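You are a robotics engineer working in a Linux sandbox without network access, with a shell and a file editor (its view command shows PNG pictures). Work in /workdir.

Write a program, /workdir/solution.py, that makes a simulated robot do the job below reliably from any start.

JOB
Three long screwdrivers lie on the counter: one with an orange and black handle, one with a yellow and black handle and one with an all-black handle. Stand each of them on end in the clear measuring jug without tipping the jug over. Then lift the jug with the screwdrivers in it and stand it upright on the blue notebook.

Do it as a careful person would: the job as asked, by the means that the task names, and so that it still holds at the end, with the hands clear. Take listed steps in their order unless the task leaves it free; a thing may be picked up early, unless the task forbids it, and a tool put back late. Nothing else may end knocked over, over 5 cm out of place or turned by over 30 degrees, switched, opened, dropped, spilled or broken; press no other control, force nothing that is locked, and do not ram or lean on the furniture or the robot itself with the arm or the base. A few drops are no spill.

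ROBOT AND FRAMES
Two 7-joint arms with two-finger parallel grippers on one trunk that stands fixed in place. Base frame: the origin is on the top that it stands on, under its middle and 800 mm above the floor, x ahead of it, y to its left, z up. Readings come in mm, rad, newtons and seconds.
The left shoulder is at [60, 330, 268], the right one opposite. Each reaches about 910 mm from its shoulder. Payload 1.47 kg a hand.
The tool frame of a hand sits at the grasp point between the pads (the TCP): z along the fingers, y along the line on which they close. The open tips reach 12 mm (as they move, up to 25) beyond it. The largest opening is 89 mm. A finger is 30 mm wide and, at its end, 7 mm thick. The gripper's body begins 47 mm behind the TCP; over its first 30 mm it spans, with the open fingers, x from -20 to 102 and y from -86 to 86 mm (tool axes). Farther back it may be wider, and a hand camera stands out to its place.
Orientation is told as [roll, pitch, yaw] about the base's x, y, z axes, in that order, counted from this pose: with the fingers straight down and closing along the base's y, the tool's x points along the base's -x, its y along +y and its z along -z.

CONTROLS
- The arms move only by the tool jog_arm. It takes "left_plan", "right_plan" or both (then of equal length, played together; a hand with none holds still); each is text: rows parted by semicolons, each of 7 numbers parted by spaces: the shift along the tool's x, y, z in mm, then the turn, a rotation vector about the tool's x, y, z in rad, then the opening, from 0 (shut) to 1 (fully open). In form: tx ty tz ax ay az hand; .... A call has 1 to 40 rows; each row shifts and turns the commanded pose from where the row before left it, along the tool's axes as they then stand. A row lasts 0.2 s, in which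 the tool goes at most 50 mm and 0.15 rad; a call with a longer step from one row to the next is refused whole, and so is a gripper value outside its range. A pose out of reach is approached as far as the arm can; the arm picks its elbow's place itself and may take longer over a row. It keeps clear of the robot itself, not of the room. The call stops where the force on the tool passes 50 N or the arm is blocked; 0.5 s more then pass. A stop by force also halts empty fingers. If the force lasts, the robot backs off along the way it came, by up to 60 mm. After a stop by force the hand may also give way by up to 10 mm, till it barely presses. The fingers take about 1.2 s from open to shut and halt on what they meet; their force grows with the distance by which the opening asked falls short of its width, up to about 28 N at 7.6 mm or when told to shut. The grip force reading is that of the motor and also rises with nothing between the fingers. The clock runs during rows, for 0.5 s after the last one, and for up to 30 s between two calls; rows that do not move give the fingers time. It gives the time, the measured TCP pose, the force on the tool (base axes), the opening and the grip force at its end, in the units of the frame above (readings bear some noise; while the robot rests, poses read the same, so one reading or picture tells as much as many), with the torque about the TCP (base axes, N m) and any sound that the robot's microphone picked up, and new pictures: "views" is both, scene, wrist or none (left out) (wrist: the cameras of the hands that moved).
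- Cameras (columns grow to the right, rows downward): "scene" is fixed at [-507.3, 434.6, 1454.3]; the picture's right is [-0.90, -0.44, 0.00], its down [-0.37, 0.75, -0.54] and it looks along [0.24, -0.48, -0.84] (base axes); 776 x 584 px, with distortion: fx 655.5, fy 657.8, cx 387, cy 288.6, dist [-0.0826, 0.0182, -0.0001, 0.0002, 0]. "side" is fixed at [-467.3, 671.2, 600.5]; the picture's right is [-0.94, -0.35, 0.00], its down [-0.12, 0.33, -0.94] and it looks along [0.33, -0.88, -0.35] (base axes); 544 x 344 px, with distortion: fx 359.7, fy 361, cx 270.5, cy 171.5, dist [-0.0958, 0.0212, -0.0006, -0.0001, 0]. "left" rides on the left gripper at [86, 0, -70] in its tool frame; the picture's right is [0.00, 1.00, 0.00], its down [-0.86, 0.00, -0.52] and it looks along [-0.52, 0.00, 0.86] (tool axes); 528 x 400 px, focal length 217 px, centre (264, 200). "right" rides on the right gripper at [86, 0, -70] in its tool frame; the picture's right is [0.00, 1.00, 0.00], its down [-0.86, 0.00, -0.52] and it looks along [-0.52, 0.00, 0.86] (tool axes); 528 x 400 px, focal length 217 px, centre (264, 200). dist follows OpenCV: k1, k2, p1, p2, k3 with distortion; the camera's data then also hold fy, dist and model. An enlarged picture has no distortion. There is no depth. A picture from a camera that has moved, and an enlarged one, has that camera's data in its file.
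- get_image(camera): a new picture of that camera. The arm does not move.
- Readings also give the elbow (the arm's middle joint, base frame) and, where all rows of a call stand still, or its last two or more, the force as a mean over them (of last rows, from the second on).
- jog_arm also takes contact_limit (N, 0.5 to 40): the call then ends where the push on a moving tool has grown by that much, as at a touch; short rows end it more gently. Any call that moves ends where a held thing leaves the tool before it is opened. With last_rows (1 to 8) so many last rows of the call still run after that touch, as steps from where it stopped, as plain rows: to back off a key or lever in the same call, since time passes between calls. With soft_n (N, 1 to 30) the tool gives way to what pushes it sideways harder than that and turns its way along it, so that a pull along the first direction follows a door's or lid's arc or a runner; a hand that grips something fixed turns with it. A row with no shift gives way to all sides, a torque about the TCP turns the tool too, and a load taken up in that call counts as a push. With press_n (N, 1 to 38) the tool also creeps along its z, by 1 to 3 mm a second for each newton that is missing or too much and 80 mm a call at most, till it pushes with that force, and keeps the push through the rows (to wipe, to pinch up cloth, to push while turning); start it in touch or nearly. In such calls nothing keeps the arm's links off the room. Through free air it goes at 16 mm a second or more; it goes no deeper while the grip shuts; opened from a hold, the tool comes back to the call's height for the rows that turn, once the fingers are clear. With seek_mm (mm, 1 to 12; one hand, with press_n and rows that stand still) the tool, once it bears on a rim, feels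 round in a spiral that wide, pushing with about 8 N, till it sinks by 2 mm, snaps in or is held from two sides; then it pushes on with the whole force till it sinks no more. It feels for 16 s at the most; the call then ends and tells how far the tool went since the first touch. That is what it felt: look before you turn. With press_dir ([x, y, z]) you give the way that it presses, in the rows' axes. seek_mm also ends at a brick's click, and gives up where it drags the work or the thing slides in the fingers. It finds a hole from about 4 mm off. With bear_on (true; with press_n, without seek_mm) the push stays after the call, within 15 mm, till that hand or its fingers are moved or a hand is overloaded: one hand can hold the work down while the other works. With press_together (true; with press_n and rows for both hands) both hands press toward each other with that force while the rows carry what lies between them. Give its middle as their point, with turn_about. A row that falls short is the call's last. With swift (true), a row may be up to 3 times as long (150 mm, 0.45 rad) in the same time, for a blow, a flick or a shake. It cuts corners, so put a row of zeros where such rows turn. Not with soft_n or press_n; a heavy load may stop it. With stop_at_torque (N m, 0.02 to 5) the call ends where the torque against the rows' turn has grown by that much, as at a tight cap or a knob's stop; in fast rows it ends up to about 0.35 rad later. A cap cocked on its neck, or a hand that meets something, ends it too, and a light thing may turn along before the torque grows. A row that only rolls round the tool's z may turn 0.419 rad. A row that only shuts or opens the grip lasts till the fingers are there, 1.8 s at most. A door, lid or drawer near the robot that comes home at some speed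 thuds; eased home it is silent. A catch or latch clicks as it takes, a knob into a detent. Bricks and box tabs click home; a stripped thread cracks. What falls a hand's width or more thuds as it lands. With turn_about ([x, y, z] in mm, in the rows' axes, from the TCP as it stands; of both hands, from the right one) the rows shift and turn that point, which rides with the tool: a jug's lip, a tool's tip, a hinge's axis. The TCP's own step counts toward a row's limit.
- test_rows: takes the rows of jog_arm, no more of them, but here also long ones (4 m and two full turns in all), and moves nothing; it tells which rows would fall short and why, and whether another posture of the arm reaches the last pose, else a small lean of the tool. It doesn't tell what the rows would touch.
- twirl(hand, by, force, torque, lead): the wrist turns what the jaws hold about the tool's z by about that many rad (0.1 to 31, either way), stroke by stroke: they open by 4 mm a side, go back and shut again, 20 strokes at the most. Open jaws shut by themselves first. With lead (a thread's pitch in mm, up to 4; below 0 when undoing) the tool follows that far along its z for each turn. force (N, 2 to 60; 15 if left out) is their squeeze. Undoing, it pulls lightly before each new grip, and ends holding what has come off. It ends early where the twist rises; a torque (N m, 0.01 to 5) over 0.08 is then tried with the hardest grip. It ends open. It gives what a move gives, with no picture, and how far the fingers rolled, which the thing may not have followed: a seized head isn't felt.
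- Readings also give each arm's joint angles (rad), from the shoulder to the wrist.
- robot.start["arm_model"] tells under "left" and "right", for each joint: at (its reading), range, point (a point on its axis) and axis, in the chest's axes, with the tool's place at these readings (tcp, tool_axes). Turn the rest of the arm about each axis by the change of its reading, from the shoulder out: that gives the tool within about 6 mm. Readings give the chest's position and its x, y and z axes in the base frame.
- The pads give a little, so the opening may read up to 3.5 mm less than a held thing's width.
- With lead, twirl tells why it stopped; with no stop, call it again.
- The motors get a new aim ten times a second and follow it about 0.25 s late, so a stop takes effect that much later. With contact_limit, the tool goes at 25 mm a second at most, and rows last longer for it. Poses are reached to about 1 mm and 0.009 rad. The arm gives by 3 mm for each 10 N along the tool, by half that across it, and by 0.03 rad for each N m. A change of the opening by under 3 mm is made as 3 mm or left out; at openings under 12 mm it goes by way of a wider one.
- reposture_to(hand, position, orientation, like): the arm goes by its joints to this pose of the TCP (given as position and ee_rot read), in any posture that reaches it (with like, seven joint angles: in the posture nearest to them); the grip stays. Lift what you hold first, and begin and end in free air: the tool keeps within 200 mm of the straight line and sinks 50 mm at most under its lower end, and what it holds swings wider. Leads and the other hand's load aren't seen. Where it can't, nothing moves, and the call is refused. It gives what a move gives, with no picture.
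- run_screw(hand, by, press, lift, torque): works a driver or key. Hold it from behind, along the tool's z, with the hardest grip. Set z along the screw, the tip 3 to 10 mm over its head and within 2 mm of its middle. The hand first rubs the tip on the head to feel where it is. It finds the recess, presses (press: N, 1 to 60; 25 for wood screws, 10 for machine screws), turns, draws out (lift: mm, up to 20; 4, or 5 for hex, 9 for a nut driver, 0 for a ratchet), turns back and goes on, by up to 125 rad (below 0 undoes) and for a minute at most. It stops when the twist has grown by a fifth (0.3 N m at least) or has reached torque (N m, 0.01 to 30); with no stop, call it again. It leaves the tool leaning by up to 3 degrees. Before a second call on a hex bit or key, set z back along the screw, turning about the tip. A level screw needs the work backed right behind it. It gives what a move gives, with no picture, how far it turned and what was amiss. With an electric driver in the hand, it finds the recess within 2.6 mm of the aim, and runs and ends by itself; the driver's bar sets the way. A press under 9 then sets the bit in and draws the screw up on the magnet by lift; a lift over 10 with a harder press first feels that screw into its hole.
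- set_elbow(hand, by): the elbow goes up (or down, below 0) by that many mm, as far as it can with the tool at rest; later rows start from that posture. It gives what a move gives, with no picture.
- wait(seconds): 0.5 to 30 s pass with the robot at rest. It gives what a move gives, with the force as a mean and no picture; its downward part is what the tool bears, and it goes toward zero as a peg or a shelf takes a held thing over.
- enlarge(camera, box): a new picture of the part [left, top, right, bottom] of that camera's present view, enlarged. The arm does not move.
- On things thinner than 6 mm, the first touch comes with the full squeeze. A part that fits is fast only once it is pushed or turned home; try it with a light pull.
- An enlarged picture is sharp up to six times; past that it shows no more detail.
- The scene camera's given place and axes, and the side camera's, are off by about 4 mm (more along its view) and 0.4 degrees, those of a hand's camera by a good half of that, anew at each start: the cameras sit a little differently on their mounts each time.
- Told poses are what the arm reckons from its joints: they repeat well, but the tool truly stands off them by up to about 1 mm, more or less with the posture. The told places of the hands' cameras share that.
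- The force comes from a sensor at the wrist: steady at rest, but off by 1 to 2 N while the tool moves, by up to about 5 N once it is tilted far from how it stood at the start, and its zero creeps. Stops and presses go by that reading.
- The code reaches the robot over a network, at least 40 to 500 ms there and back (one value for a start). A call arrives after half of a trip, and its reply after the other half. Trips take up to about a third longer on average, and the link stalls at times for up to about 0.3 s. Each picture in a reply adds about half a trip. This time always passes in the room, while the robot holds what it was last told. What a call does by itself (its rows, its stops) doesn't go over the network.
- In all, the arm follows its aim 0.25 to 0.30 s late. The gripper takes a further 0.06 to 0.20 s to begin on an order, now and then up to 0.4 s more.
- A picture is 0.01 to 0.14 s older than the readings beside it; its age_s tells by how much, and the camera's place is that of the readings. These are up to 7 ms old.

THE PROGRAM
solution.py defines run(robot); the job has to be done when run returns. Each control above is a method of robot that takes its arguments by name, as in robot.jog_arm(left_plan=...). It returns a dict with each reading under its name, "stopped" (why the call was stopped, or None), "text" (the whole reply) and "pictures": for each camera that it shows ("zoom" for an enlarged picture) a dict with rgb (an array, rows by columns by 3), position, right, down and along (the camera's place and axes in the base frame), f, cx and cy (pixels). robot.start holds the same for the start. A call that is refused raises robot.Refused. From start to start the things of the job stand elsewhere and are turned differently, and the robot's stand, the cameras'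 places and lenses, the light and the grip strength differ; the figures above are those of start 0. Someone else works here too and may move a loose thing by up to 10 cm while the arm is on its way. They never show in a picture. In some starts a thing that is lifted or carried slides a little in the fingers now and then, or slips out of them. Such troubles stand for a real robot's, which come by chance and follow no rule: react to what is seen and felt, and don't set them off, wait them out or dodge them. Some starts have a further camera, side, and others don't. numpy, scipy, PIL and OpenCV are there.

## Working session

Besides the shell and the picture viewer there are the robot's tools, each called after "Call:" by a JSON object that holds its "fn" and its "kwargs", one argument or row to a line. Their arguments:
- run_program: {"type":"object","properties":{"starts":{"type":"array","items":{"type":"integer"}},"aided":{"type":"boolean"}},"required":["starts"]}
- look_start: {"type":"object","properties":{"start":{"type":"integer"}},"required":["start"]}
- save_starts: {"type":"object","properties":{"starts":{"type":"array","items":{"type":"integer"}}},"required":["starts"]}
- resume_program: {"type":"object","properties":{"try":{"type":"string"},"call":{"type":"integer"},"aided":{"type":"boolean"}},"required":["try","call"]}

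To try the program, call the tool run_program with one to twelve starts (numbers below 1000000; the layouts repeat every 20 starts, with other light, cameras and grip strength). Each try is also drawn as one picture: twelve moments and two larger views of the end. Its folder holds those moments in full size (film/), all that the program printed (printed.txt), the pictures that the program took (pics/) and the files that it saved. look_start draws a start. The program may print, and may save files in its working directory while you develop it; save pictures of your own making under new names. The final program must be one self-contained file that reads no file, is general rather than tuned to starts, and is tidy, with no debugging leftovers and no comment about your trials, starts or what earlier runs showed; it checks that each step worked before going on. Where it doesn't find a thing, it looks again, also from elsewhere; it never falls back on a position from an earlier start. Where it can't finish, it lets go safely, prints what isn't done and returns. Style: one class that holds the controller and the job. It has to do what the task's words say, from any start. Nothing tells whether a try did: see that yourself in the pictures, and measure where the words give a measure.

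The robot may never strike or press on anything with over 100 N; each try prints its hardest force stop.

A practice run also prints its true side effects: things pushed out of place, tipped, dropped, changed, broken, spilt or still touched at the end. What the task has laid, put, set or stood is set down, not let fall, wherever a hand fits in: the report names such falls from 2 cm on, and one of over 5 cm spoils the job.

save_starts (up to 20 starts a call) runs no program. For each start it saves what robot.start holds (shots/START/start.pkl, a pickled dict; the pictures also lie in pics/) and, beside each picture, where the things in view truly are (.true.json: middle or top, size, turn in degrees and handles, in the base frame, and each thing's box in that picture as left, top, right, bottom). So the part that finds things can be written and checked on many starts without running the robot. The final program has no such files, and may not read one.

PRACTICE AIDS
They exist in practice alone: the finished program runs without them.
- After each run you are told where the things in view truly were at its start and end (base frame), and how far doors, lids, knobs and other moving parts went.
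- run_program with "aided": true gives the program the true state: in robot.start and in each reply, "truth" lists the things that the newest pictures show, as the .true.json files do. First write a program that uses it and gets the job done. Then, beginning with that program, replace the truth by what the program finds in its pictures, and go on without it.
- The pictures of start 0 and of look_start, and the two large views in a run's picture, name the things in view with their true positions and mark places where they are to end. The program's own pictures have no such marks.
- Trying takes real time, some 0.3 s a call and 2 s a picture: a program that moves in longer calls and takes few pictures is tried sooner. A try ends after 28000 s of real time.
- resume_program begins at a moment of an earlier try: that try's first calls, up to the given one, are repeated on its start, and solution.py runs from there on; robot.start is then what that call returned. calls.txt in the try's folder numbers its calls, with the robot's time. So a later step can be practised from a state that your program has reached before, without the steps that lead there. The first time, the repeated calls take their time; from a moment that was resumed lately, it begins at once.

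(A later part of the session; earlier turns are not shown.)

```bash
cd /workdir; cat src/3_vision.py
```

```text
    # ------------------------------------------------------------------ pictures

    @staticmethod
    def project(view, points):
        local = (points - view["position"]) @ np.array([view["right"], view["down"], view["along"]]).T
        plane = local[..., :2] / np.maximum(local[..., 2:], 1e-3)
        square = np.minimum((plane ** 2).sum(-1, keepdims=True), 2.0)
        k1, k2 = view.get("dist", (0, 0))[:2]
        focal = [view["f"], view.get("fy", view["f"])]
        return plane * (1 + k1 * square + k2 * square ** 2) * focal + [view["cx"], view["cy"]]

    def sample(self, view, layer, points):
        """A layer's values where the points appear; zero outside the picture."""
        pixels = np.clip(self.project(view, points) - 0.5, -9, 9999).astype(np.float32)
        values = cv2.remap(view[layer], pixels.reshape(-1, pixels.shape[-2], 2), None, cv2.INTER_LINEAR)
        return values.reshape(pixels.shape[:-1] + view[layer].shape[2:])

    def unhidden(self, picture):
        """Which pixels the robot itself does not cover."""
        rows, columns = picture["rgb"].shape[:2]
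        plane = (np.dstack(np.meshgrid(np.arange(2, columns, 4), np.arange(2, rows, 4)))
                 - [picture["cx"], picture["cy"]]) / picture["f"]
        plane /= 1 + picture.get("dist", (0,))[0] * (plane ** 2).sum(-1, keepdims=True)
        rays = unit(picture["along"] + plane @ np.array([picture["right"], picture["down"]]))
        spheres = np.vstack([capsule_spheres(MAST_CAPSULES)] + [self.present_spheres(hand) for hand in HANDS])
        offsets = spheres[:, :3] - picture["position"]
        distances = np.linalg.norm(offsets, axis=1)
        sines = (spheres[:, 3] + 3.5 + 0.005 * distances) / distances
        covered = (rays @ unit(offsets[sines < 1]).T > np.sqrt(1 - sines[sines < 1] ** 2)).any(-1)
        return cv2.resize(1 - covered.astype(np.float32), (columns, rows))

    def study(self, picture):
        """The picture with one layer for each colour that matters, and one in which steel and edges shine."""
        logs = np.log(cv2.GaussianBlur(picture["rgb"].astype(np.float32), (0, 0), 0.6) + 4)
        warmth, gold, light = logs[..., 0] - logs[..., 1], logs[..., 1] - logs[..., 2], logs.mean(-1)
        seen = self.unhidden(picture)
        counter = (warmth > 0.3) & (gold < 0.3) & (seen > 0.5)
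        cast, level = (np.median(gold[counter]), np.median(light[counter])) if counter.sum() > 500 else (0.1, 4.2)
        warmth, gold, light = warmth - 0.6 * (cast - 0.05), gold - cast, light - level
        vivid, hue = ramp(light, -0.8, -0.35) * ramp(gold, 0.1, 0.22), warmth - 0.4 * gold
        red, blue = (warmth > 0.21) & (gold < 0.17), ramp(gold, -0.18, -0.3) * ramp(warmth, 0.0, -0.12)
        layers = {
            "seen": 1.0,
            "bare": ndimage.grey_opening(np.maximum(red, blue), 9),
            "orange": vivid * ramp(hue, 0.02, 0.12),
            "yellow": vivid * ramp(hue, 0.08, -0.02) * ramp(warmth, -0.15, -0.05),
            "black": ramp(np.abs(warmth) + 0.3 * np.maximum(light, 0), 0.27, 0.13) * ramp(np.abs(gold), 0.35, 0.2),
            "blue": blue,
        }
        return {**picture, **{name: (layer * seen).astype(np.float32) for name, layer in layers.items()},
                "logs": logs, "shine": (light - 0.7 * np.hypot(warmth, gold)).astype(np.float32)}

    def snap(self, camera):
        return self.study(self.call("get_image", camera=camera)["pictures"][camera])

    def close_up(self, camera, view, point, radius):
        """An enlargement of what a camera's present view shows within a radius of a point."""
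        size = np.array(view["rgb"].shape[1::-1])
        half = np.minimum(size / size[1] * radius * view["f"] / np.linalg.norm(point - view["position"]), size / 2)
        middle = np.clip(self.project(view, point), half, size - half)
        box = np.r_[middle - half, middle + half].astype(int).tolist()
        return self.study(self.call("enlarge", camera=camera, box=box)["pictures"]["zoom"])

    # ------------------------------------------------------------------ finding things

    def driver_match(self, view, name, butts, axes):
        """How well a picture shows the screwdriver in each of these poses, from 0 to 1."""
        size = DRIVERS[name]
        frames = make_pose(butts, axes, view["position"] - butts)[:, :3, :3].swapaxes(1, 2)
        camera = (frames @ (view["position"] - butts)[..., None]).swapaxes(1, 2)

        def read(layer, points):
            """The points' columns: towards the camera, across the axis, and along it."""
            return self.sample(view, layer, butts[:, None] + points @ frames)

        def skin(layer, stations, turns=(-0.85, 0, 0.85)):
            """The share of a colour on the handle, as far as it faces the camera there."""
            stations, turns = lattice(stations, turns).T
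            slopes = np.interp(stations + 0.5, *HANDLE_PROFILE) - np.interp(stations - 0.5, *HANDLE_PROFILE)
            points = heading(turns) * np.interp(stations, *HANDLE_PROFILE)[:, None] + stations[:, None] * UP
            facing = ramp((unit(heading(turns) - slopes[:, None] * UP) * unit(camera - points)).sum(-1), 0.15, 0.55)
            return ((read(layer, points) * facing).sum(1) + 0.5) / (facing.sum(1) + 0.7)

        def free_of(layer, points):
            return 0.25 + 0.75 * read("seen", points) - read(layer, points)

        def beside(stations, side):
            return np.array([(0, side * (np.interp(station, *HANDLE_PROFILE) + 5), station) for station in stations])

        def beyond(station, radius, turns):
            onward = np.cross(unit(camera - station * UP), [0, 1, 0])
            return station * UP + radius * (np.cos(turns)[:, None] * onward + np.sin(turns)[:, None] * [0, 1, 0])

        ends = np.hstack([beyond(15, -21.5, np.array([-0.8, 0, 0.8])), beyond(95, 18.5, np.array([-0.7, 0.7]))])
        parts = [skin(name, (3.5, 10), np.arange(7) * 2 * np.pi / 7), skin("black", (25, 36, 47)),
                 skin("black", (57, 67, 77)), skin(name, (89, 96, 103)), free_of(name, ends).mean(1)]
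        parts += [np.c_[free_of("black", beside((28, 44, 60, 75), side)), free_of(name, beside((12, 95), side))].mean(1)
                  for side in (-1, 1)]
        handle = np.prod(0.08 + 0.92 * np.array(parts), 0) ** 0.5
        line, aside = np.linspace(120 * UP, (size["length"] - 25) * UP, 8), np.array([0, size["shaft"] + 4, 0])
        ridge = read("shine", line) - np.maximum(read("shine", line + aside), read("shine", line - aside))
        return handle * (0.6 + 0.4 * (read("seen", line) * ramp(ridge, 0.0, 0.4)).mean(1))

    def seeds(self, view, layer, height, near, radius):
        """Points at a height above the counter, around a place, where a picture shows a colour."""
        points = self.cells + height * UP
        points = points[(self.sample(view, layer, points) > 0.5) & self.counter]
        return points[np.linalg.norm(points[:, :2] - near[:2], axis=1) < radius, :2]

    @staticmethod
    def best_fit(match, guesses, steps, count=5):
        """Refine the most promising of many guesses, and return the best match and its parameters."""
        if not len(guesses):
            return 0.0, np.zeros(len(steps))
        scores = np.concatenate([match(guesses[first:first + 5000]) for first in range(0, len(guesses), 5000)])
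        fits = []
        for _ in range(count):
            guess = guesses[scores.argmax()]
            fits.append(refine(match, guess, steps))
            scores[(np.abs(guesses - guess) < 4 * np.array(steps)).all(1)] = -np.inf
        return max(fits, key=lambda fit: fit[0])

    def find_lying(self, view, name, near=UP, radius=np.inf):
        """The best match for a screwdriver that lies on the counter, and its pose."""
        def poses(rows):
            axes = heading(rows[..., 2])
            return rows * [1, 1, 0] + LYING_HEIGHT * UP - 50 * axes, axes

        grips = self.seeds(view, "black", LYING_HEIGHT, near, radius)
        guesses = np.array([(*grip, turn) for grip in grips for turn in np.arange(24) * np.pi / 12])
        score, row = self.best_fit(lambda rows: self.driver_match(view, name, *poses(rows)), guesses, (4, 4, 0.07))
        return score, poses(row)

    def find_standing(self, view, name):
        """The best match for a screwdriver that stands on its tip in the jug, and its pose."""
        length, middle = DRIVERS[name]["length"], self.jug_pose(self.jug)[:3, 3] + JUG_FLOOR * UP

        def poses(rows):
            tips = middle + np.insert(rows[..., :2], 2, 0, -1)
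            axes = unit(tips - middle - np.insert(rows[..., 2:], 2, JUG_HEIGHT - JUG_FLOOR, -1))
            return tips - length * axes, axes

        def match(rows):
            outside = ramp(np.linalg.norm(rows.reshape(-1, 2, 2), axis=2), FOOT_RADIUS - 1, FOOT_RADIUS + 20).sum(1)
            return self.driver_match(view, name, *poses(rows)) - outside

        tips, rests = ([spot for spot in lattice(*[np.arange(-45, 46, step)] * 2) if np.hypot(*spot) < FOOT_RADIUS]
                       for step in (15, 6))
        score, row = self.best_fit(match, np.array([(*tip, *rest) for tip in tips for rest in rests]), (6, 6, 3, 3))
        return score, poses(row)

    def outline_match(self, view, name, butts, axes):
        """How many pixels of a screwdriver's outline and seams lie on edges in each of these poses, less the others."""
        frames = make_pose(butts, axes, view["position"] - butts)[:, :3, :3].swapaxes(1, 2)
        away, _, along = (frames @ (view["position"] - butts)[..., None]).swapaxes(0, 1)

        def on_edges(stations, sides):
            radii = np.interp(stations, *HANDLE_PROFILE, right=DRIVERS[name]["shaft"])
            slopes = np.interp(stations + 0.5, *HANDLE_PROFILE) - np.interp(stations - 0.5, *HANDLE_PROFILE)
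            outward = heading(sides * np.arccos(np.clip((radii + slopes * (along - stations)) / away, -1, 1)))
            points = butts[:, None] + (outward * radii[:, None] + stations[:, None] * UP) @ frames
            normals = np.where(np.abs(sides)[:, None] < 1, UP, unit(outward - slopes[:, None] * UP)) @ frames
            contrast = [np.abs(self.sample(view, "logs", points + reach * normals)
                               - self.sample(view, "logs", points - reach * normals)).max(-1) for reach in (0.8, 2.0)]
            lengths = np.minimum(np.linalg.norm(np.gradient(self.project(view, points), axis=1), axis=-1), 15)
            return ((ramp(np.array(contrast), 0.1, 0.6).mean(0) - 0.35) * lengths).sum(1)

        handle = np.r_[0, 0.5, 1.5, 3, 5, 8, 12, 16:101:6, 102, 104, 105, 106, 106.5]
        curves = [lattice(stations, [side]) for stations in (handle, np.arange(110, 146, 5)) for side in (-1, 1)]
        curves += [lattice([seam], np.linspace(-0.7, 0.7, 8)) for seam in HANDLE_SEAMS if name != "black"]
        return sum(on_edges(*curve.T) for curve in curves) / 400

    def find_held(self, view):
        """The best match for the held screwdriver between the pads, and its pose in the tool's frame."""
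        hand, name, (butt, axis) = self.held
        tool, across = self.pose(hand), np.cross([0, 1, 0], axis)
        grip = butt - (butt @ axis) * axis

        def poses(rows):
            axes = np.cos(rows[..., 2:3]) * axis + np.sin(rows[..., 2:3]) * across
            return grip + rows[..., 1:2] * across + (butt @ axis + rows[..., :1]) * axes, axes

        def match(rows):
            butts, axes = poses(rows)
            butts, axes = butts + rows[:, 3:4] * [0, 1, 0], unit(axes + rows[:, 4:] * [0, 1, 0])
            change = np.minimum(np.linalg.norm(rows[:, :3] / [25, 16, 0.35], axis=1), 1)
            return self.outline_match(view, name, butts @ tool[:3, :3].T + tool[:3, 3], axes @ tool[:3, :3].T) - 0.12 * change

        guesses = lattice(np.arange(-40, 41, 4), np.arange(-16, 17, 4), np.arange(-0.8, 0.81, 0.1), (-2.5, 0, 2.5), [0])
        score, row = self.best_fit(match, guesses, (2, 2, 0.04, 1, 0.015), 8)
        return score, poses(row)

    def find_notebook(self, view):
        """The best match for the notebook, and its middle and turn."""
        ticks = np.linspace(-1, 1, 7)
        border = np.array([point for point in lattice(ticks, ticks) if np.abs(point).max() == 1])
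        inside, outside = border * (NOTEBOOK_HALF - 5), border * (NOTEBOOK_HALF + 7)

        def match(rows):
            axes = np.stack([heading(rows[:, 2]), heading(rows[:, 2] + np.pi / 2)], 1)
            middles = rows[:, None] * [1, 1, 0] + NOTEBOOK_TOP * UP
            inner, core, outer = (self.sample(view, "blue", middles + ring @ axes).mean(1)
                                  for ring in (inside, inside / 2, outside))
            return 0.6 * inner + 0.4 * core - outer

        middles = self.seeds(view, "blue", NOTEBOOK_TOP, UP, np.inf)[::2]
        guesses = np.array([(*middle, turn) for middle in middles for turn in np.arange(12) * np.pi / 12])
        return self.best_fit(match, guesses, (6, 6, 0.1), 3)

    def thin_lines(self, view, points):
        """Thin bright lines on a level grid of points: their strength, turned by twice the angle of their normal."""
        shine = cv2.GaussianBlur(self.sample(view, "shine", points), (0, 0), 0.9)
        xx, yy, xy = (cv2.Sobel(shine, -1, *order) / 4 for order in ((0, 2), (2, 0), (1, 1)))
        turn = (yy - xx) - 2j * xy
        strength = np.minimum(np.abs(turn), -(xx + yy))
        return turn / (np.abs(turn) + 1e-9) * ramp(strength, 0.004, 0.03) * self.sample(view, "seen", points)

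    def find_jug(self, view, near, radius, foot, step):
        """The best match for the jug's rim and foot around a place, and the jug's pose."""
        ticks = np.arange(-radius - 110, radius + 110, step)
        grid = np.dstack([*np.meshgrid(ticks + near[0], ticks + near[1], indexing="ij"), np.full((len(ticks),) * 2, foot)])
        span = np.arange(-int(65 / step), int(65 / step) + 1) * step
        offsets = span[:, None] + 1j * span
        rim, base = (self.thin_lines(view, grid + height * UP) for height in (JUG_HEIGHT, JUG_FLOOR))
        votes = 0.0
        for lines, size, weight in ((rim, RIM_RADIUS, 0.75), (base, FOOT_RADIUS - 1.5, 0.25)):
            ring = np.exp(-0.5 * ((np.abs(offsets) - size) / (0.5 * step)) ** 2)
            votes += weight * signal.fftconvolve(lines, ring * np.exp(-2j * np.angle(offsets)), "same").real / ring.sum()
        cells = np.clip(np.round((grid[..., :2] + MAP_HALF) / CELL).astype(int), 0, len(self.counter) - 1)
        votes *= self.counter[cells[..., 0], cells[..., 1]]
        peak = np.unravel_index(votes.argmax(), votes.shape)

        def along(points):
            """The line strength along curves on the rim's level, given as complex offsets from the peak."""
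            found = ndimage.map_coordinates(rim, [peak[0] + points.real / step, peak[1] + points.imag / step], order=1)
            return (-found * np.exp(-2j * np.angle(np.gradient(points, axis=-1)))).real.mean(-1)

        angles, turns = np.linspace(-0.45, 0.45, 19), np.exp(1j * np.radians(np.arange(0, 360, 3)))[:, None]
        spout = -(RIM_RADIUS + 11.8 * np.exp(-(angles / 0.3) ** 2)) * np.exp(1j * angles)
        plain = -RIM_RADIUS * np.exp(0.5j * angles)
        shape = np.maximum.reduce([along(turns * spout * scale) for scale in (0.98, 1, 1.02)]) - along(turns * plain)
        return votes.max(), np.array([*grid[peak][:2], np.angle(turns[shape.argmax(), 0]), foot])

    # ------------------------------------------------------------------ the map

    def carve(self, view):
        """Lower the height map to wherever this picture sees past to the counter or the notebook."""
        for height in np.arange(0, MAP_TOP, CELL):
            bare = self.sample(view, "bare", self.cells + height * UP) > 0.5
            self.heights[bare] = np.minimum(self.heights[bare], height)
        patches, _ = ndimage.label(ndimage.grey_closing(ndimage.grey_opening(self.heights, 3), 6) == 0)
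        bare = self.cells[patches == 1 + np.bincount(patches[patches > 0] - 1, minlength=1).argmax(), :2]
        if len(bare):
            self.extent = np.percentile(bare, [0.2, 99.8], axis=0)
            self.counter = ((self.cells[..., :2] >= self.extent[0]) & (self.cells[..., :2] <= self.extent[1])).all(-1)

    def update_map(self):
        """Set the walls, and turn the height map, less all that has a shape of its own, into a distance field."""
        low, high = self.extent
        facing = np.sign(low[0] + high[0])
        end = np.sign((self.focus if self.notebook is None else self.notebook)[1] - (low[1] + high[1]) / 2)
        self.walls = [(np.array([facing, 0, 0]), max(facing * self.extent[:, 0]) - CELL / 2),
                      (np.array([0, end, 0]), max(end * self.extent[:, 1]) + END_WALL_GAP)]
        known = [np.array([(0, 0, 0, 100)] + [(*arm["shoulder"], 100) for arm in self.arms.values()])]
        known += [self.driver_spheres(*item) + [0, 0, 0, 14] for item in self.lying.items()]
        if self.jug is not None:
            known += [self.jug_spheres() + [0, 0, 0, 8], np.array([(*self.jug[:2], 0, RIM_RADIUS)])]
        heights = self.heights * self.counter
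        heights[sphere_gaps(np.insert(self.cells, 3, 0, -1), np.vstack(known) * [1, 1, 0, 1]) < 0] = 0
        heights = ndimage.grey_opening(heights, 3)
        heights[heights <= FLAT_CLUTTER] = 0
        free = np.arange(0, MAP_TOP + 110, CELL) >= heights[..., None]
        self.clutter_distance = (ndimage.distance_transform_edt(free) - 0.7) * CELL
```

```bash
cd /workdir; cat src/4_job.py src/5_tail.py
```

```text
    # ------------------------------------------------------------------ looking

    def place_of(self, thing):
        if thing in self.lying:
            return self.lying[thing][0] + 70 * self.lying[thing][1]
        known = {"jug": self.jug, "notebook": self.notebook}.get(thing)
        return None if known is None else np.r_[known[:2], 0]

    def on_notebook(self, place, margin):
        """Whether a place lies over the notebook, at least a margin from its edges."""
        if self.notebook is None:
            return False
        axes = heading(self.notebook[2] + np.array([0, np.pi / 2]))[:, :2]
        return bool((np.abs(axes @ (place[:2] - self.notebook[:2])) < NOTEBOOK_HALF - margin).all())

    def spot_jug(self, view, near, radius, step):
        feet = (0.0, NOTEBOOK_TOP) if self.on_notebook(near, -radius) else (0.0,)
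        fits = [self.find_jug(view, near, radius, foot, step) for foot in feet]
        score, jug = max(fits, key=lambda fit: fit[0])
        return score, fits[-1 if self.on_notebook(jug, -20) else 0][1]

    def set_jug(self, jug):
        """Take a new pose for the jug; what stands in it goes along."""
        if self.jug is not None:
            change = self.jug_pose(jug) @ np.linalg.inv(self.jug_pose(self.jug))
            self.standing = {name: carried(change, driver) for name, driver in self.standing.items()}
        self.jug = jug

    def survey(self, views):
        """Note where the things lie in these pictures, and update the map. Returns what a hand's camera saw."""
        for view in views:
            self.carve(view)
        if self.extent is None:
            raise RuntimeError("the counter is not in sight")
        seen = set()
        for view in views:
            close = "dist" not in view
            fits = {name: self.find_lying(view, name) for name in DRIVERS
                    if name not in self.standing and not (self.held and self.held[1] == name)}
            for name, (score, driver) in fits.items():
                moved = name not in self.lying or np.linalg.norm(driver[0] - self.lying[name][0]) > 30
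                if score > SEEN_DRIVER and name not in seen and (close or moved):
                    self.lying[name] = driver
                    seen |= {name} if close else set()
            score, notebook = self.find_notebook(view)
            moved = self.notebook is None or np.linalg.norm(notebook[:2] - self.notebook[:2]) > 35
            if score > SEEN_NOTEBOOK and "notebook" not in seen and (close or moved):
                self.notebook = notebook
                seen |= {"notebook"} if close else set()
            score, jug = self.spot_jug(view, self.extent.mean(0), np.ptp(self.extent, axis=0).max() / 2, 2.0)
            moved = self.jug is None or np.linalg.norm(jug[:2] - self.jug[:2]) > (10 if close else 25)
            if score > SEEN_JUG and "jug" not in seen:
                self.set_jug(jug if moved else self.jug)
                seen |= {"jug"} if close else set()
        self.update_map()
        return seen

    def look_at(self, hand, point, distance, aslant=False):
        """Hold the hand's camera over a point, if asked from some side, and take a picture."""
        leans, sides, turns = lattice((0.3, 0.6) if aslant else (0, 0.3, 0.6), *[np.arange(8) * np.pi / 4] * 2).T
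        sights = unit(leans[:, None] * heading(sides) - UP)
        camera = make_pose(CAMERA_IN_TOOL, [-0.25, 0, 1], [1, 0, 0])
        poses = make_pose(point - distance * sights, sights, heading(turns + sides / 8)) @ np.linalg.inv(camera)
        spheres = self.tool_spheres(hand)
        clearance = self.tool_clearance(hand, poses, spheres)
        costs = np.where(clearance > 15, 3 * leans + ramp(clearance, 50, 15), np.inf)
        costs += self.random.random(len(costs)) * (1.5 if aslant else 0.8)
        self.travel_to_best(hand, self.ranked(hand, poses[:, None], costs, spheres))
        return self.snap(hand)

    def search_spots(self):
        """Places on the counter to look at, from the middle of the work outwards."""
        spots = self.cells[::22, ::22][self.counter[::22, ::22]]
        return list(spots[np.argsort(np.linalg.norm(spots - self.focus, axis=1))])

    def inspect(self, hand, thing):
        """Look at a thing from above until it is seen well. If it is not where it was, search for it."""
        spots, misses = self.search_spots(), 0
        for _ in range(10):
            place = self.place_of(thing)
            if place is None or misses > 1:
                place = spots.pop(0) if spots else self.focus
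            try:
                view = self.look_at(hand, place, 400 if thing == "jug" or misses > 1 else 330, aslant=misses == 1)
            except NoWay:
                misses += 1
                continue
            seen = self.survey([view, self.snap("scene")])
            now = self.place_of(thing)
            if thing in seen and np.linalg.norm(now - place) < 120:
                return view
            misses = 0 if now is not None and misses < 2 and np.linalg.norm(now - place) > 30 or thing in seen else misses + 1
        raise RuntimeError(f"the {thing} is not found")

    def inspect_jug(self, hand, names):
        """Measure the jug from above, and note which of the named screwdrivers stand in it."""
        found = {}
        for attempt in range(3):
            view = self.look_at(hand, self.place_of("jug"), 400, aslant=True) if attempt else self.inspect(hand, "jug")
            view = self.close_up(hand, view, self.place_of("jug") + JUG_HEIGHT * UP, 125)
            score, jug = self.spot_jug(view, self.jug, 25, 1.0)
            if score > SEEN_JUG:
                self.set_jug(jug)
            for name in set(names) - set(found):
                score, driver = self.find_standing(view, name)
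                if score > SEEN_STANDING:
                    found[name] = driver
            if len(found) == len(names):
                break
        self.standing = found
        score, jug = self.jug_in_scene(30)
        if score > SEEN_JUG:
            self.scene_error = jug[:2] - self.jug[:2]
        self.update_map()

    def jug_in_scene(self, radius):
        scene = self.robot.start["pictures"]["scene"]
        view = self.close_up("scene", scene, self.place_of("jug") + 80 * UP, radius + 120)
        return self.spot_jug(view, self.jug, radius, 1.5)

    def check_jug_in_place(self, hand):
        score, jug = self.spot_jug(self.snap(hand), self.jug, 120, 1.5)
        if score < SEEN_JUG:
            score, jug = self.jug_in_scene(120)
            jug[:2] -= self.scene_error
        if score > SEEN_JUG and np.linalg.norm(jug[:2] - self.jug[:2]) > 10:
            self.set_jug(jug)
            raise RuntimeError("the jug has moved")

    # ------------------------------------------------------------------ choosing and parking a hand

    def take_hand(self, places, choice):
        """Choose a hand that reaches the places, and move the other one out of the way."""
        places = [place for place in places if place is not None] or [self.focus]
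        reach = {hand: max(np.linalg.norm((place - self.arms[hand]["shoulder"])[:2]) for place in places) for hand in HANDS}
        hands = sorted(HANDS, key=reach.get)
        hand = hands[choice % 2] if reach[hands[1]] < 750 else hands[0]
        self.park(HANDS[hand == "left"])
        return hand

    def park(self, hand):
        shoulder, other = self.arms[hand]["shoulder"], self.arms[HANDS[hand == "left"]]["shoulder"]
        busy = [self.place_of(thing) for thing in (*DRIVERS, "jug", "notebook")] + [self.focus, other]
        busy = np.array([place[:2] for place in busy if place is not None])

        def room(poses):
            return np.linalg.norm(poses[..., None, :2, 3] - busy, axis=-1).min(-1)

        sides, turns = lattice(np.arange(16) * np.pi / 8, np.arange(4) * np.pi / 2).T
        poses = make_pose(shoulder + 300 * heading(sides) + 130 * UP, -UP, heading(sides + turns))
        spheres = self.tool_spheres(hand)
        wanted = min(room(poses).max(), 600)
        if room(self.pose(hand)) < wanted - 120:
            costs = np.where(self.tool_clearance(hand, poses, spheres) > 60, 4 * ramp(room(poses), wanted, 0), np.inf)
            self.travel_to_best(hand, self.ranked(hand, poses[:, None], costs, spheres, count=24))

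    # ------------------------------------------------------------------ the screwdrivers

    def grasps(self, hand, name, view):
        """Ways to take a lying screwdriver: legs (above, at it, lifted), their costs and the hand's openings."""
        butt, axis = self.lying[name]
        across, near_butt = np.cross(UP, axis), DRIVERS[name]["station"]
        slants, stations, flips, gaps, draws = lattice(np.radians((52, 62, 72, 81, 90, 105, 120)), near_butt + np.array(
            [-7, 0, 7, 22, 36]), (1, -1), PICK_GAPS, (0, 50, -50)).T
        sweep = lattice(np.arange(-21, 22, 3), np.r_[-42:-19:3, 21:43:3]) @ np.array([axis, across])
        middles = butt + stations[:, None] * axis
        cable = self.sample(view, "shine", middles[:, None] * [1, 1, 0] + 4 * UP + sweep).max(1) > 0.5
        heights = np.where(cable, 9.0, 4.0) + 24 * np.sin(slants) + 15 * np.abs(np.cos(slants))
        pointing = np.cos(slants)[:, None] * axis - np.sin(slants)[:, None] * UP
        poses = make_pose(middles - pointing * ((heights - LYING_HEIGHT) / np.sin(slants))[:, None], pointing,
                          flips[:, None] * axis)
        lifts = HOVER * UP - draws[:, None] * axis
        legs = np.stack([shifted(poses, lifts * share) for share in (1, 0.6, 0.3, 0)], 1)
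        clearance = np.zeros(len(legs))
        for gap in PICK_GAPS:
            clearance[gaps == gap] = self.tool_clearance(hand, legs[gaps == gap], self.hand_spheres(gap), (name,), True).min(1)
        lifted = self.driver_spheres(name, self.lying[name]) + np.insert(lifts[:, None, None] * np.linspace(
            0.2, 1, 6)[:, None, None], 3, 0, -1)
        snag = self.room_gaps(hand, lifted, (name,), True).min((1, 2))
        costs = (2 * np.abs(slants - np.radians(70)) + np.abs(stations - near_butt) / 20 + 0.6 * cable
                 + 0.7 * (gaps < PICK_GAPS[0]) + np.abs(draws) / 100 + 2 * ramp(clearance, 20, 0) + 3 * ramp(snag, 10, -10))
        return legs, np.where(clearance > 2, costs, np.inf), gaps

    def pick_up(self, hand, name):
        self.set_opening(hand, FULL_GAP)
        view = self.inspect(hand, name)
        legs, costs, gaps = self.grasps(hand, name, view)
        options = self.ranked(hand, legs, costs, self.hand_spheres(PICK_GAPS[0]), travel=0.2)
        for rank, (_, index, _) in enumerate(options[:8]):
            if self.insertions(hand, name, carried(np.linalg.inv(legs[index, -1]), self.lying[name]), 16)[1]:
                options.insert(0, options.pop(rank))
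                break
        index = self.travel_to_best(hand, options)
        self.set_opening(hand, gaps[index])
        above, grasp = legs[index, 0], legs[index, -1]
        try:
            self.check_driver_in_place(hand, name)
            if self.glide(hand, [above, legs[index, 2]]) or self.glide(hand, [grasp], step=4, touch=5):
                raise RuntimeError(f"the hand meets something at the {name} screwdriver")
            self.check_driver_in_place(hand, name)
            self.set_opening(hand, 0.0)
            if not self.is_gripping(hand):
                raise RuntimeError(f"the {name} screwdriver is not between the fingers")
        except RuntimeError:
            self.set_opening(hand, gaps[index])
            self.glide(hand, [above])
            raise
        driver = carried(np.linalg.inv(grasp), self.lying.pop(name))
        self.held, self.load[hand] = (hand, name, driver), self.driver_spheres(name, driver)
        self.glide(hand, [above], step=12)

    def check_driver_in_place(self, hand, name):
        butt, axis = self.lying[name]
        view = self.snap(hand)
        score, found = self.find_lying(view, name, butt + 50 * axis, 130)
        shown = self.sample(view, "seen", butt + np.arange(10, 101, 10)[:, None] * axis).mean() > 0.9
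        if np.linalg.norm(found[0] + 50 * found[1] - butt - 50 * axis) > 9 and (score > SEEN_DRIVER or shown):
            raise RuntimeError(f"the {name} screwdriver has moved")

    def is_gripping(self, hand):
        return 24 < self.gap(hand) < 37

    def check_grip(self):
        hand, name, _ = self.held
        if not self.is_gripping(hand):
            self.let_go(hand, FULL_GAP)
            raise RuntimeError(f"the {name} screwdriver has slipped out")

    def let_go(self, hand, gap):
        self.held, self.load[hand] = None, NO_SPHERES
        self.set_opening(hand, gap)

    def crowding(self, sides):
        """The cost of letting one more handle lean on these sides of the rim, a part of which must stay free."""
        taken = [bearing(butt - self.place_of("jug")) for butt, _ in self.standing.values()]
        pinches = self.jug[2] + np.radians(np.r_[40:131:10, -130:-39:10])
        free = np.min([angle_between(pinches, side) for side in np.broadcast_arrays(sides[:, None], *taken)], 0).max(1)
        wanted = np.radians((150, 100, 90)[len(taken)])
        return (4 * ramp(free, wanted, wanted - 0.8) + ramp(angle_between(sides, self.jug[2] + np.pi), 0.8, 0.4)
                + sum(3 * ramp(angle_between(sides, side), 1.15, 0.6) for side in taken))

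    def insertions(self, hand, name, held, count=40):
        """Ways to stand a held screwdriver in the jug: legs (from above down to the floor), and their ranking."""
        circle, foot = np.arange(24) * np.pi / 12, self.jug_pose(self.jug)[:3, 3]
        sides, skews, leans, spins = lattice(circle, (-12, 0, 12), (8, 24), circle).T
        outward = heading(sides)
        aside = skews[:, None] * np.cross(UP, outward)
        tips = foot + JUG_FLOOR * UP - 25 * outward + aside
        axes = unit(tips - (foot + JUG_HEIGHT * UP + leans[:, None] * outward + aside / 2))
        in_hand = make_pose(held[0] + DRIVERS[name]["length"] * held[1], held[1], UP)
        poses = make_pose(tips, axes, heading(sides + spins)) @ np.linalg.inv(in_hand)
        reaching = angle_between(sides + spins, bearing(foot - self.arms[hand]["shoulder"]))
        fingers = self.tool_clearance(hand, poses, self.hand_spheres(RELEASE_GAP))
        costs = (self.crowding(sides - skews / 40) + 0.3 * angle_between(spins, 0) + np.abs(skews) / 40 + (24 - leans) / 30
                 + 1.5 * ramp(reaching, 0.7, 2.5) + 3 * ramp(fingers, 14, 0) + 0.3 * self.random.random(len(poses)))
        keep = np.argsort(np.where(fingers > 1, costs, np.inf))[:min(500, (fingers > 1).sum())]
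        if not len(keep):
            return None, []
        poses, axes, costs = poses[keep], axes[keep], costs[keep]
        legs = np.stack([shifted(poses, 20 * UP - back * axes) for back in (160, 120, 80, 40, 0)] + [poses], 1)
        handle, shaft = np.split(self.driver_spheres(name, held), [HANDLE_SPHERES])
        spheres = np.vstack([self.hand_spheres(34), handle])
        clearance = np.minimum(self.tool_clearance(hand, legs, spheres).min(1), self.tool_clearance(
            hand, shifted(poses, 15 * UP - 45 * poses[:, :3, 2]), self.hand_spheres(RELEASE_GAP)))
        brushing = self.room_gaps(hand, placed(legs, shaft), low=True).min((1, 2))
        costs += 2 * ramp(clearance, 10, 0) + 2.5 * ramp(brushing, 5, -8)
        costs[(clearance < 1) | (brushing < -6)] = np.inf
        return legs, self.ranked(hand, legs, costs, np.vstack([spheres, shaft]), count, 0.2)

    def stand_in_jug(self):
        hand, name, held = self.held
        self.check_grip()
        legs, options = self.insertions(hand, name, held)
        if not options:
            self.lay_down()
            raise RuntimeError(f"the {name} screwdriver has to be taken anew")
        leg = legs[self.travel_to_best(hand, options)]
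        self.check_grip()
        self.check_jug_in_place(hand)
        if self.glide(hand, [leg[0], leg[-2]], step=8, touch=4):
            self.glide(hand, [leg[0]])
            raise RuntimeError(f"the {name} screwdriver meets something above the jug's floor")
        self.glide(hand, [shifted(leg[-1], -12 * UP)], step=2, touch=1.5)
        pose = self.pose(hand)
        self.let_go(hand, RELEASE_GAP)
        self.standing[name] = carried(pose, held)
        clear = shifted(pose, 15 * UP - 45 * pose[:3, 2])
        self.glide(hand, [shifted(pose, 3 * UP), clear, shifted(clear, 50 * UP - 25 * pose[:3, 2])], step=10)
        self.inspect_jug(hand, list(self.standing))
        if name not in self.standing:
            raise RuntimeError(f"the {name} screwdriver is not seen in the jug")

    def lay_down(self):
        """Lay the held screwdriver on a free part of the counter, well away from the arm's base."""
        hand, name, held = self.held
        spots = self.cells[::5, ::5][self.counter[::5, ::5]]
        reach = np.linalg.norm((spots - self.arms[hand]["shoulder"])[:, :2], axis=1)
        spots = spots[(reach > 220) & (reach < 520)]
        room = self.room_gaps(hand, np.insert(spots + 20 * UP, 3, 0, -1), low=True)
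        inner = np.minimum(spots[:, :2] - self.extent[0], self.extent[1] - spots[:, :2]).min(1)
        spots = spots[np.argsort(np.linalg.norm(spots - self.focus, axis=1) / 10 - np.minimum(np.minimum(room, inner), 170))[:12]]
        index, turns = lattice(range(len(spots)), np.arange(12) * np.pi / 6).T
        in_hand = make_pose(held[0] + 70 * held[1], held[1], UP)
        poses = make_pose(spots[index.astype(int)] + LYING_HEIGHT * UP, heading(turns), -UP) @ np.linalg.inv(in_hand)
        legs = np.stack([shifted(poses, height * UP) for height in (HOVER, 25, 0)], 1)
        spheres = np.vstack([self.hand_spheres(PICK_GAPS[0]), self.load[hand]])
        clearance = self.tool_clearance(hand, legs, spheres, low=True).min(1)
        costs = np.where(clearance > 10, index / 10 + 2 * ramp(clearance, 50, 10), np.inf)
        leg = legs[self.travel_to_best(hand, self.ranked(hand, legs, costs, spheres))]
        self.glide(hand, leg[:2], step=15)
        self.glide(hand, [shifted(leg[2], -4 * UP)], step=2, touch=2)
        self.lying[name] = carried(self.pose(hand), held)
        self.let_go(hand, PICK_GAPS[0])
        self.glide(hand, leg[:1])

    # ------------------------------------------------------------------ the jug

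    def pinches(self, hand):
        """Ways to pinch the jug's wall: poses and costs."""
        sides, tilts, flips = lattice(np.arange(36) * np.pi / 18, (0, -0.3, 0.3, -0.55, 0.55), (1, -1)).T
        outward, foot = heading(sides), self.jug_pose(self.jug)[:3, 3]
        along_rim, up_wall = np.cross(UP, outward), unit(UP + outward * (RIM_RADIUS - FOOT_RADIUS) / JUG_HEIGHT)
        pointing = np.sin(tilts)[:, None] * along_rim - np.cos(tilts)[:, None] * up_wall
        poses = make_pose(foot + (RIM_RADIUS - 1) * outward + JUG_HEIGHT * UP - PINCH_DEPTH * up_wall
                          - pointing * 8 * np.abs(tilts)[:, None], pointing, flips[:, None] * along_rim)
        ways = np.stack([shifted(poses, height * up_wall) for height in (0, 20, 45, 70)], 1)
        clearance = self.tool_clearance(hand, ways, self.hand_spheres(PINCH_GAP)).min(1)
        weights = sum((butt + 70 * axis - foot) / 5 for butt, axis in self.standing.values())
        handle_side = angle_between(sides, self.jug[2])
        costs = 2 * np.abs(tilts) + 4 * ramp(clearance, 9, 0) + np.abs(along_rim @ weights) / 10
        costs += 2 * ramp(handle_side, np.radians(45), np.radians(30)) + 4 * ramp(handle_side, np.radians(125), np.radians(155))
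        return ways[:, [3, 0]], np.where(clearance > 1, costs, np.inf)

    def carries(self, hand, pinch):
        """Ways to carry the jug from a pinch to the notebook: legs (lifted, ..., set down) and costs."""
        start = self.jug_pose(self.jug)
        turns, along, across, bows = lattice(np.radians(np.arange(-150, 151, 30)), (-12, 0, 12), (-30, 0, 30), (0, -130, 130)).T
        middles = (np.r_[self.notebook[:2], NOTEBOOK_TOP] + along[:, None] * heading(self.notebook[2])
                   + across[:, None] * heading(self.notebook[2] + np.pi / 2))
        way = (middles - start[:3, 3]) * [1, 1, 0]
        bends = bows[:, None] * np.cross(UP, unit(way))
        jugs = [make_pose(start[:3, 3] * [1, 1, 0] + CARRY_HEIGHT * UP + share * way + np.sin(share * np.pi) * bends, UP,
                          heading(self.jug[2] + share * turns)) for share in np.linspace(0, 1, 7)]
        legs = np.stack(jugs + [make_pose(middles, UP, heading(self.jug[2] + turns))], 1) @ np.linalg.inv(start) @ pinch
        spheres = np.vstack([self.hand_spheres(PINCH_GAP), placed(np.linalg.inv(pinch), self.jug_spheres())])
        clearance = self.tool_clearance(hand, legs, spheres, ("jug",), True)
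        clearance = np.minimum(clearance[:, 1:].min(1) - np.minimum(clearance[:, 0] - 8, 0), 30)
        costs = 0.5 * np.abs(turns) + np.abs(along) / 12 + np.abs(across) / 40 + np.abs(bows) / 100 + 3 * ramp(clearance, 30, 0)
        return legs, np.where(clearance > 4, costs, np.inf)

    def move_jug(self, hand):
        self.set_opening(hand, FULL_GAP)
        self.inspect(hand, "notebook")
        self.inspect_jug(hand, list(self.standing))
        if len(self.standing) < len(DRIVERS):
            raise RuntimeError("not all screwdrivers are seen in the jug")
        ways, pinch_costs = self.pinches(hand)
        legs, costs = [], []
        for index in np.argsort(pinch_costs)[:min(40, np.isfinite(pinch_costs).sum())]:
            carries, carry_costs = self.carries(hand, ways[index, 1])
            for best in np.argsort(carry_costs)[:12]:
                legs.append([*ways[index], *carries[best], shifted(carries[best, -1], 70 * UP)])
                costs.append(pinch_costs[index] + carry_costs[best])
        if not legs:
            raise NoWay("the jug's rim is nowhere free")
        self.set_opening(hand, PINCH_GAP)
        leg = legs[self.travel_to_best(hand, self.ranked(hand, np.array(legs), np.array(costs), self.hand_spheres(PINCH_GAP), 80, 0.2))]
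        self.check_jug_in_place(hand)
        jug = np.linalg.inv(leg[1]) @ self.jug_pose(self.jug)
        try:
            if self.glide(hand, leg[:2], step=5, touch=2.5):
                raise RuntimeError("the fingers meet the jug's rim")
            self.carry_jug(hand, leg[2:-2])
        finally:
            now = self.pose(hand) @ jug
            if self.opening[hand] == 0:
                self.set_jug(np.array([*now[:2, 3], bearing(now[:3, 0]), NOTEBOOK_TOP * self.on_notebook(now[:3, 3], 0)]))
            self.set_opening(hand, PINCH_GAP)
            self.glide(hand, [shifted(self.pose(hand), 75 * unit(now[:3, 2] - 0.07 * unit(now[:3, 3] - self.pose(hand)[:3, 3])))], step=10)

    def carry_jug(self, hand, way):
        """Shut the fingers on the wall, carry the jug along the poses, and stand it down wherever the way ends."""
        empty = self.borne_weight(hand)
        self.set_opening(hand, 0.0)
        try:
            stopped = self.glide(hand, way[:1], step=5)
            weight = self.borne_weight(hand) - empty
            if stopped or weight < 2.0:
                raise RuntimeError("the jug does not come up")
            if self.glide(hand, way[1:], step=12):
                raise RuntimeError("the jug has slipped or met something")
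        finally:
            weight = self.borne_weight(hand) - empty
            if weight > 1.0:
                self.glide(hand, [shifted(self.pose(hand), -(CARRY_HEIGHT + 3) * UP)], step=1.5, touch=weight)

    # ------------------------------------------------------------------ the job

    def not_done(self):
        missing = [f"the {name} screwdriver does not stand in the jug" for name in DRIVERS if name not in self.standing]
        if self.jug is None or not self.on_notebook(self.jug, FOOT_RADIUS + 2):
            missing.append("the jug does not stand on the notebook")
        return missing

    def next_task(self):
        """The screwdriver that is next, or the jug: first those that gave least trouble, then those nearest the jug."""
        def order(name):
            place, jug = self.place_of(name), self.place_of("jug")
            return self.setbacks[name] // 2, np.inf if place is None or jug is None else np.linalg.norm(place - jug)

        waiting = [name for name in DRIVERS if name not in self.standing]
        return self.held[1] if self.held else min(waiting, key=order, default="jug")

    def do_task(self, task):
        choice = self.setbacks[task] // 2
        if task == "jug":
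            hand = self.take_hand([self.place_of("jug"), self.place_of("notebook")], choice)
            self.move_jug(hand)
            self.set_opening(hand, FULL_GAP)
            self.inspect_jug(hand, list(self.standing))
            return
        if not self.held:
            hand = self.take_hand([self.place_of(task), self.place_of("jug")], choice)
            if not self.standing:
                self.inspect_jug(hand, [])
            self.pick_up(hand, task)
        elif self.is_gripping(self.held[0]):
            self.inspect_jug(self.held[0], list(self.standing))
        self.stand_in_jug()

    def run(self):
        pictures = self.robot.start["pictures"]
        self.survey([self.study(pictures[camera]) for camera in (*HANDS, "scene")])
        while self.not_done() and max(self.setbacks.values()) < 7:
            task = self.next_task()
            try:
                self.do_task(task)
            except (RuntimeError, self.robot.Refused) as trouble:
                print(f"Setback: {trouble}.")
                self.setbacks[task] += 1
        if self.held:
            self.lay_down()
        print("Not done: " + "; ".join(self.not_done()) + "." if self.not_done() else "Done.")


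def run(robot):
    ScrewdriverJob(robot).run()
```

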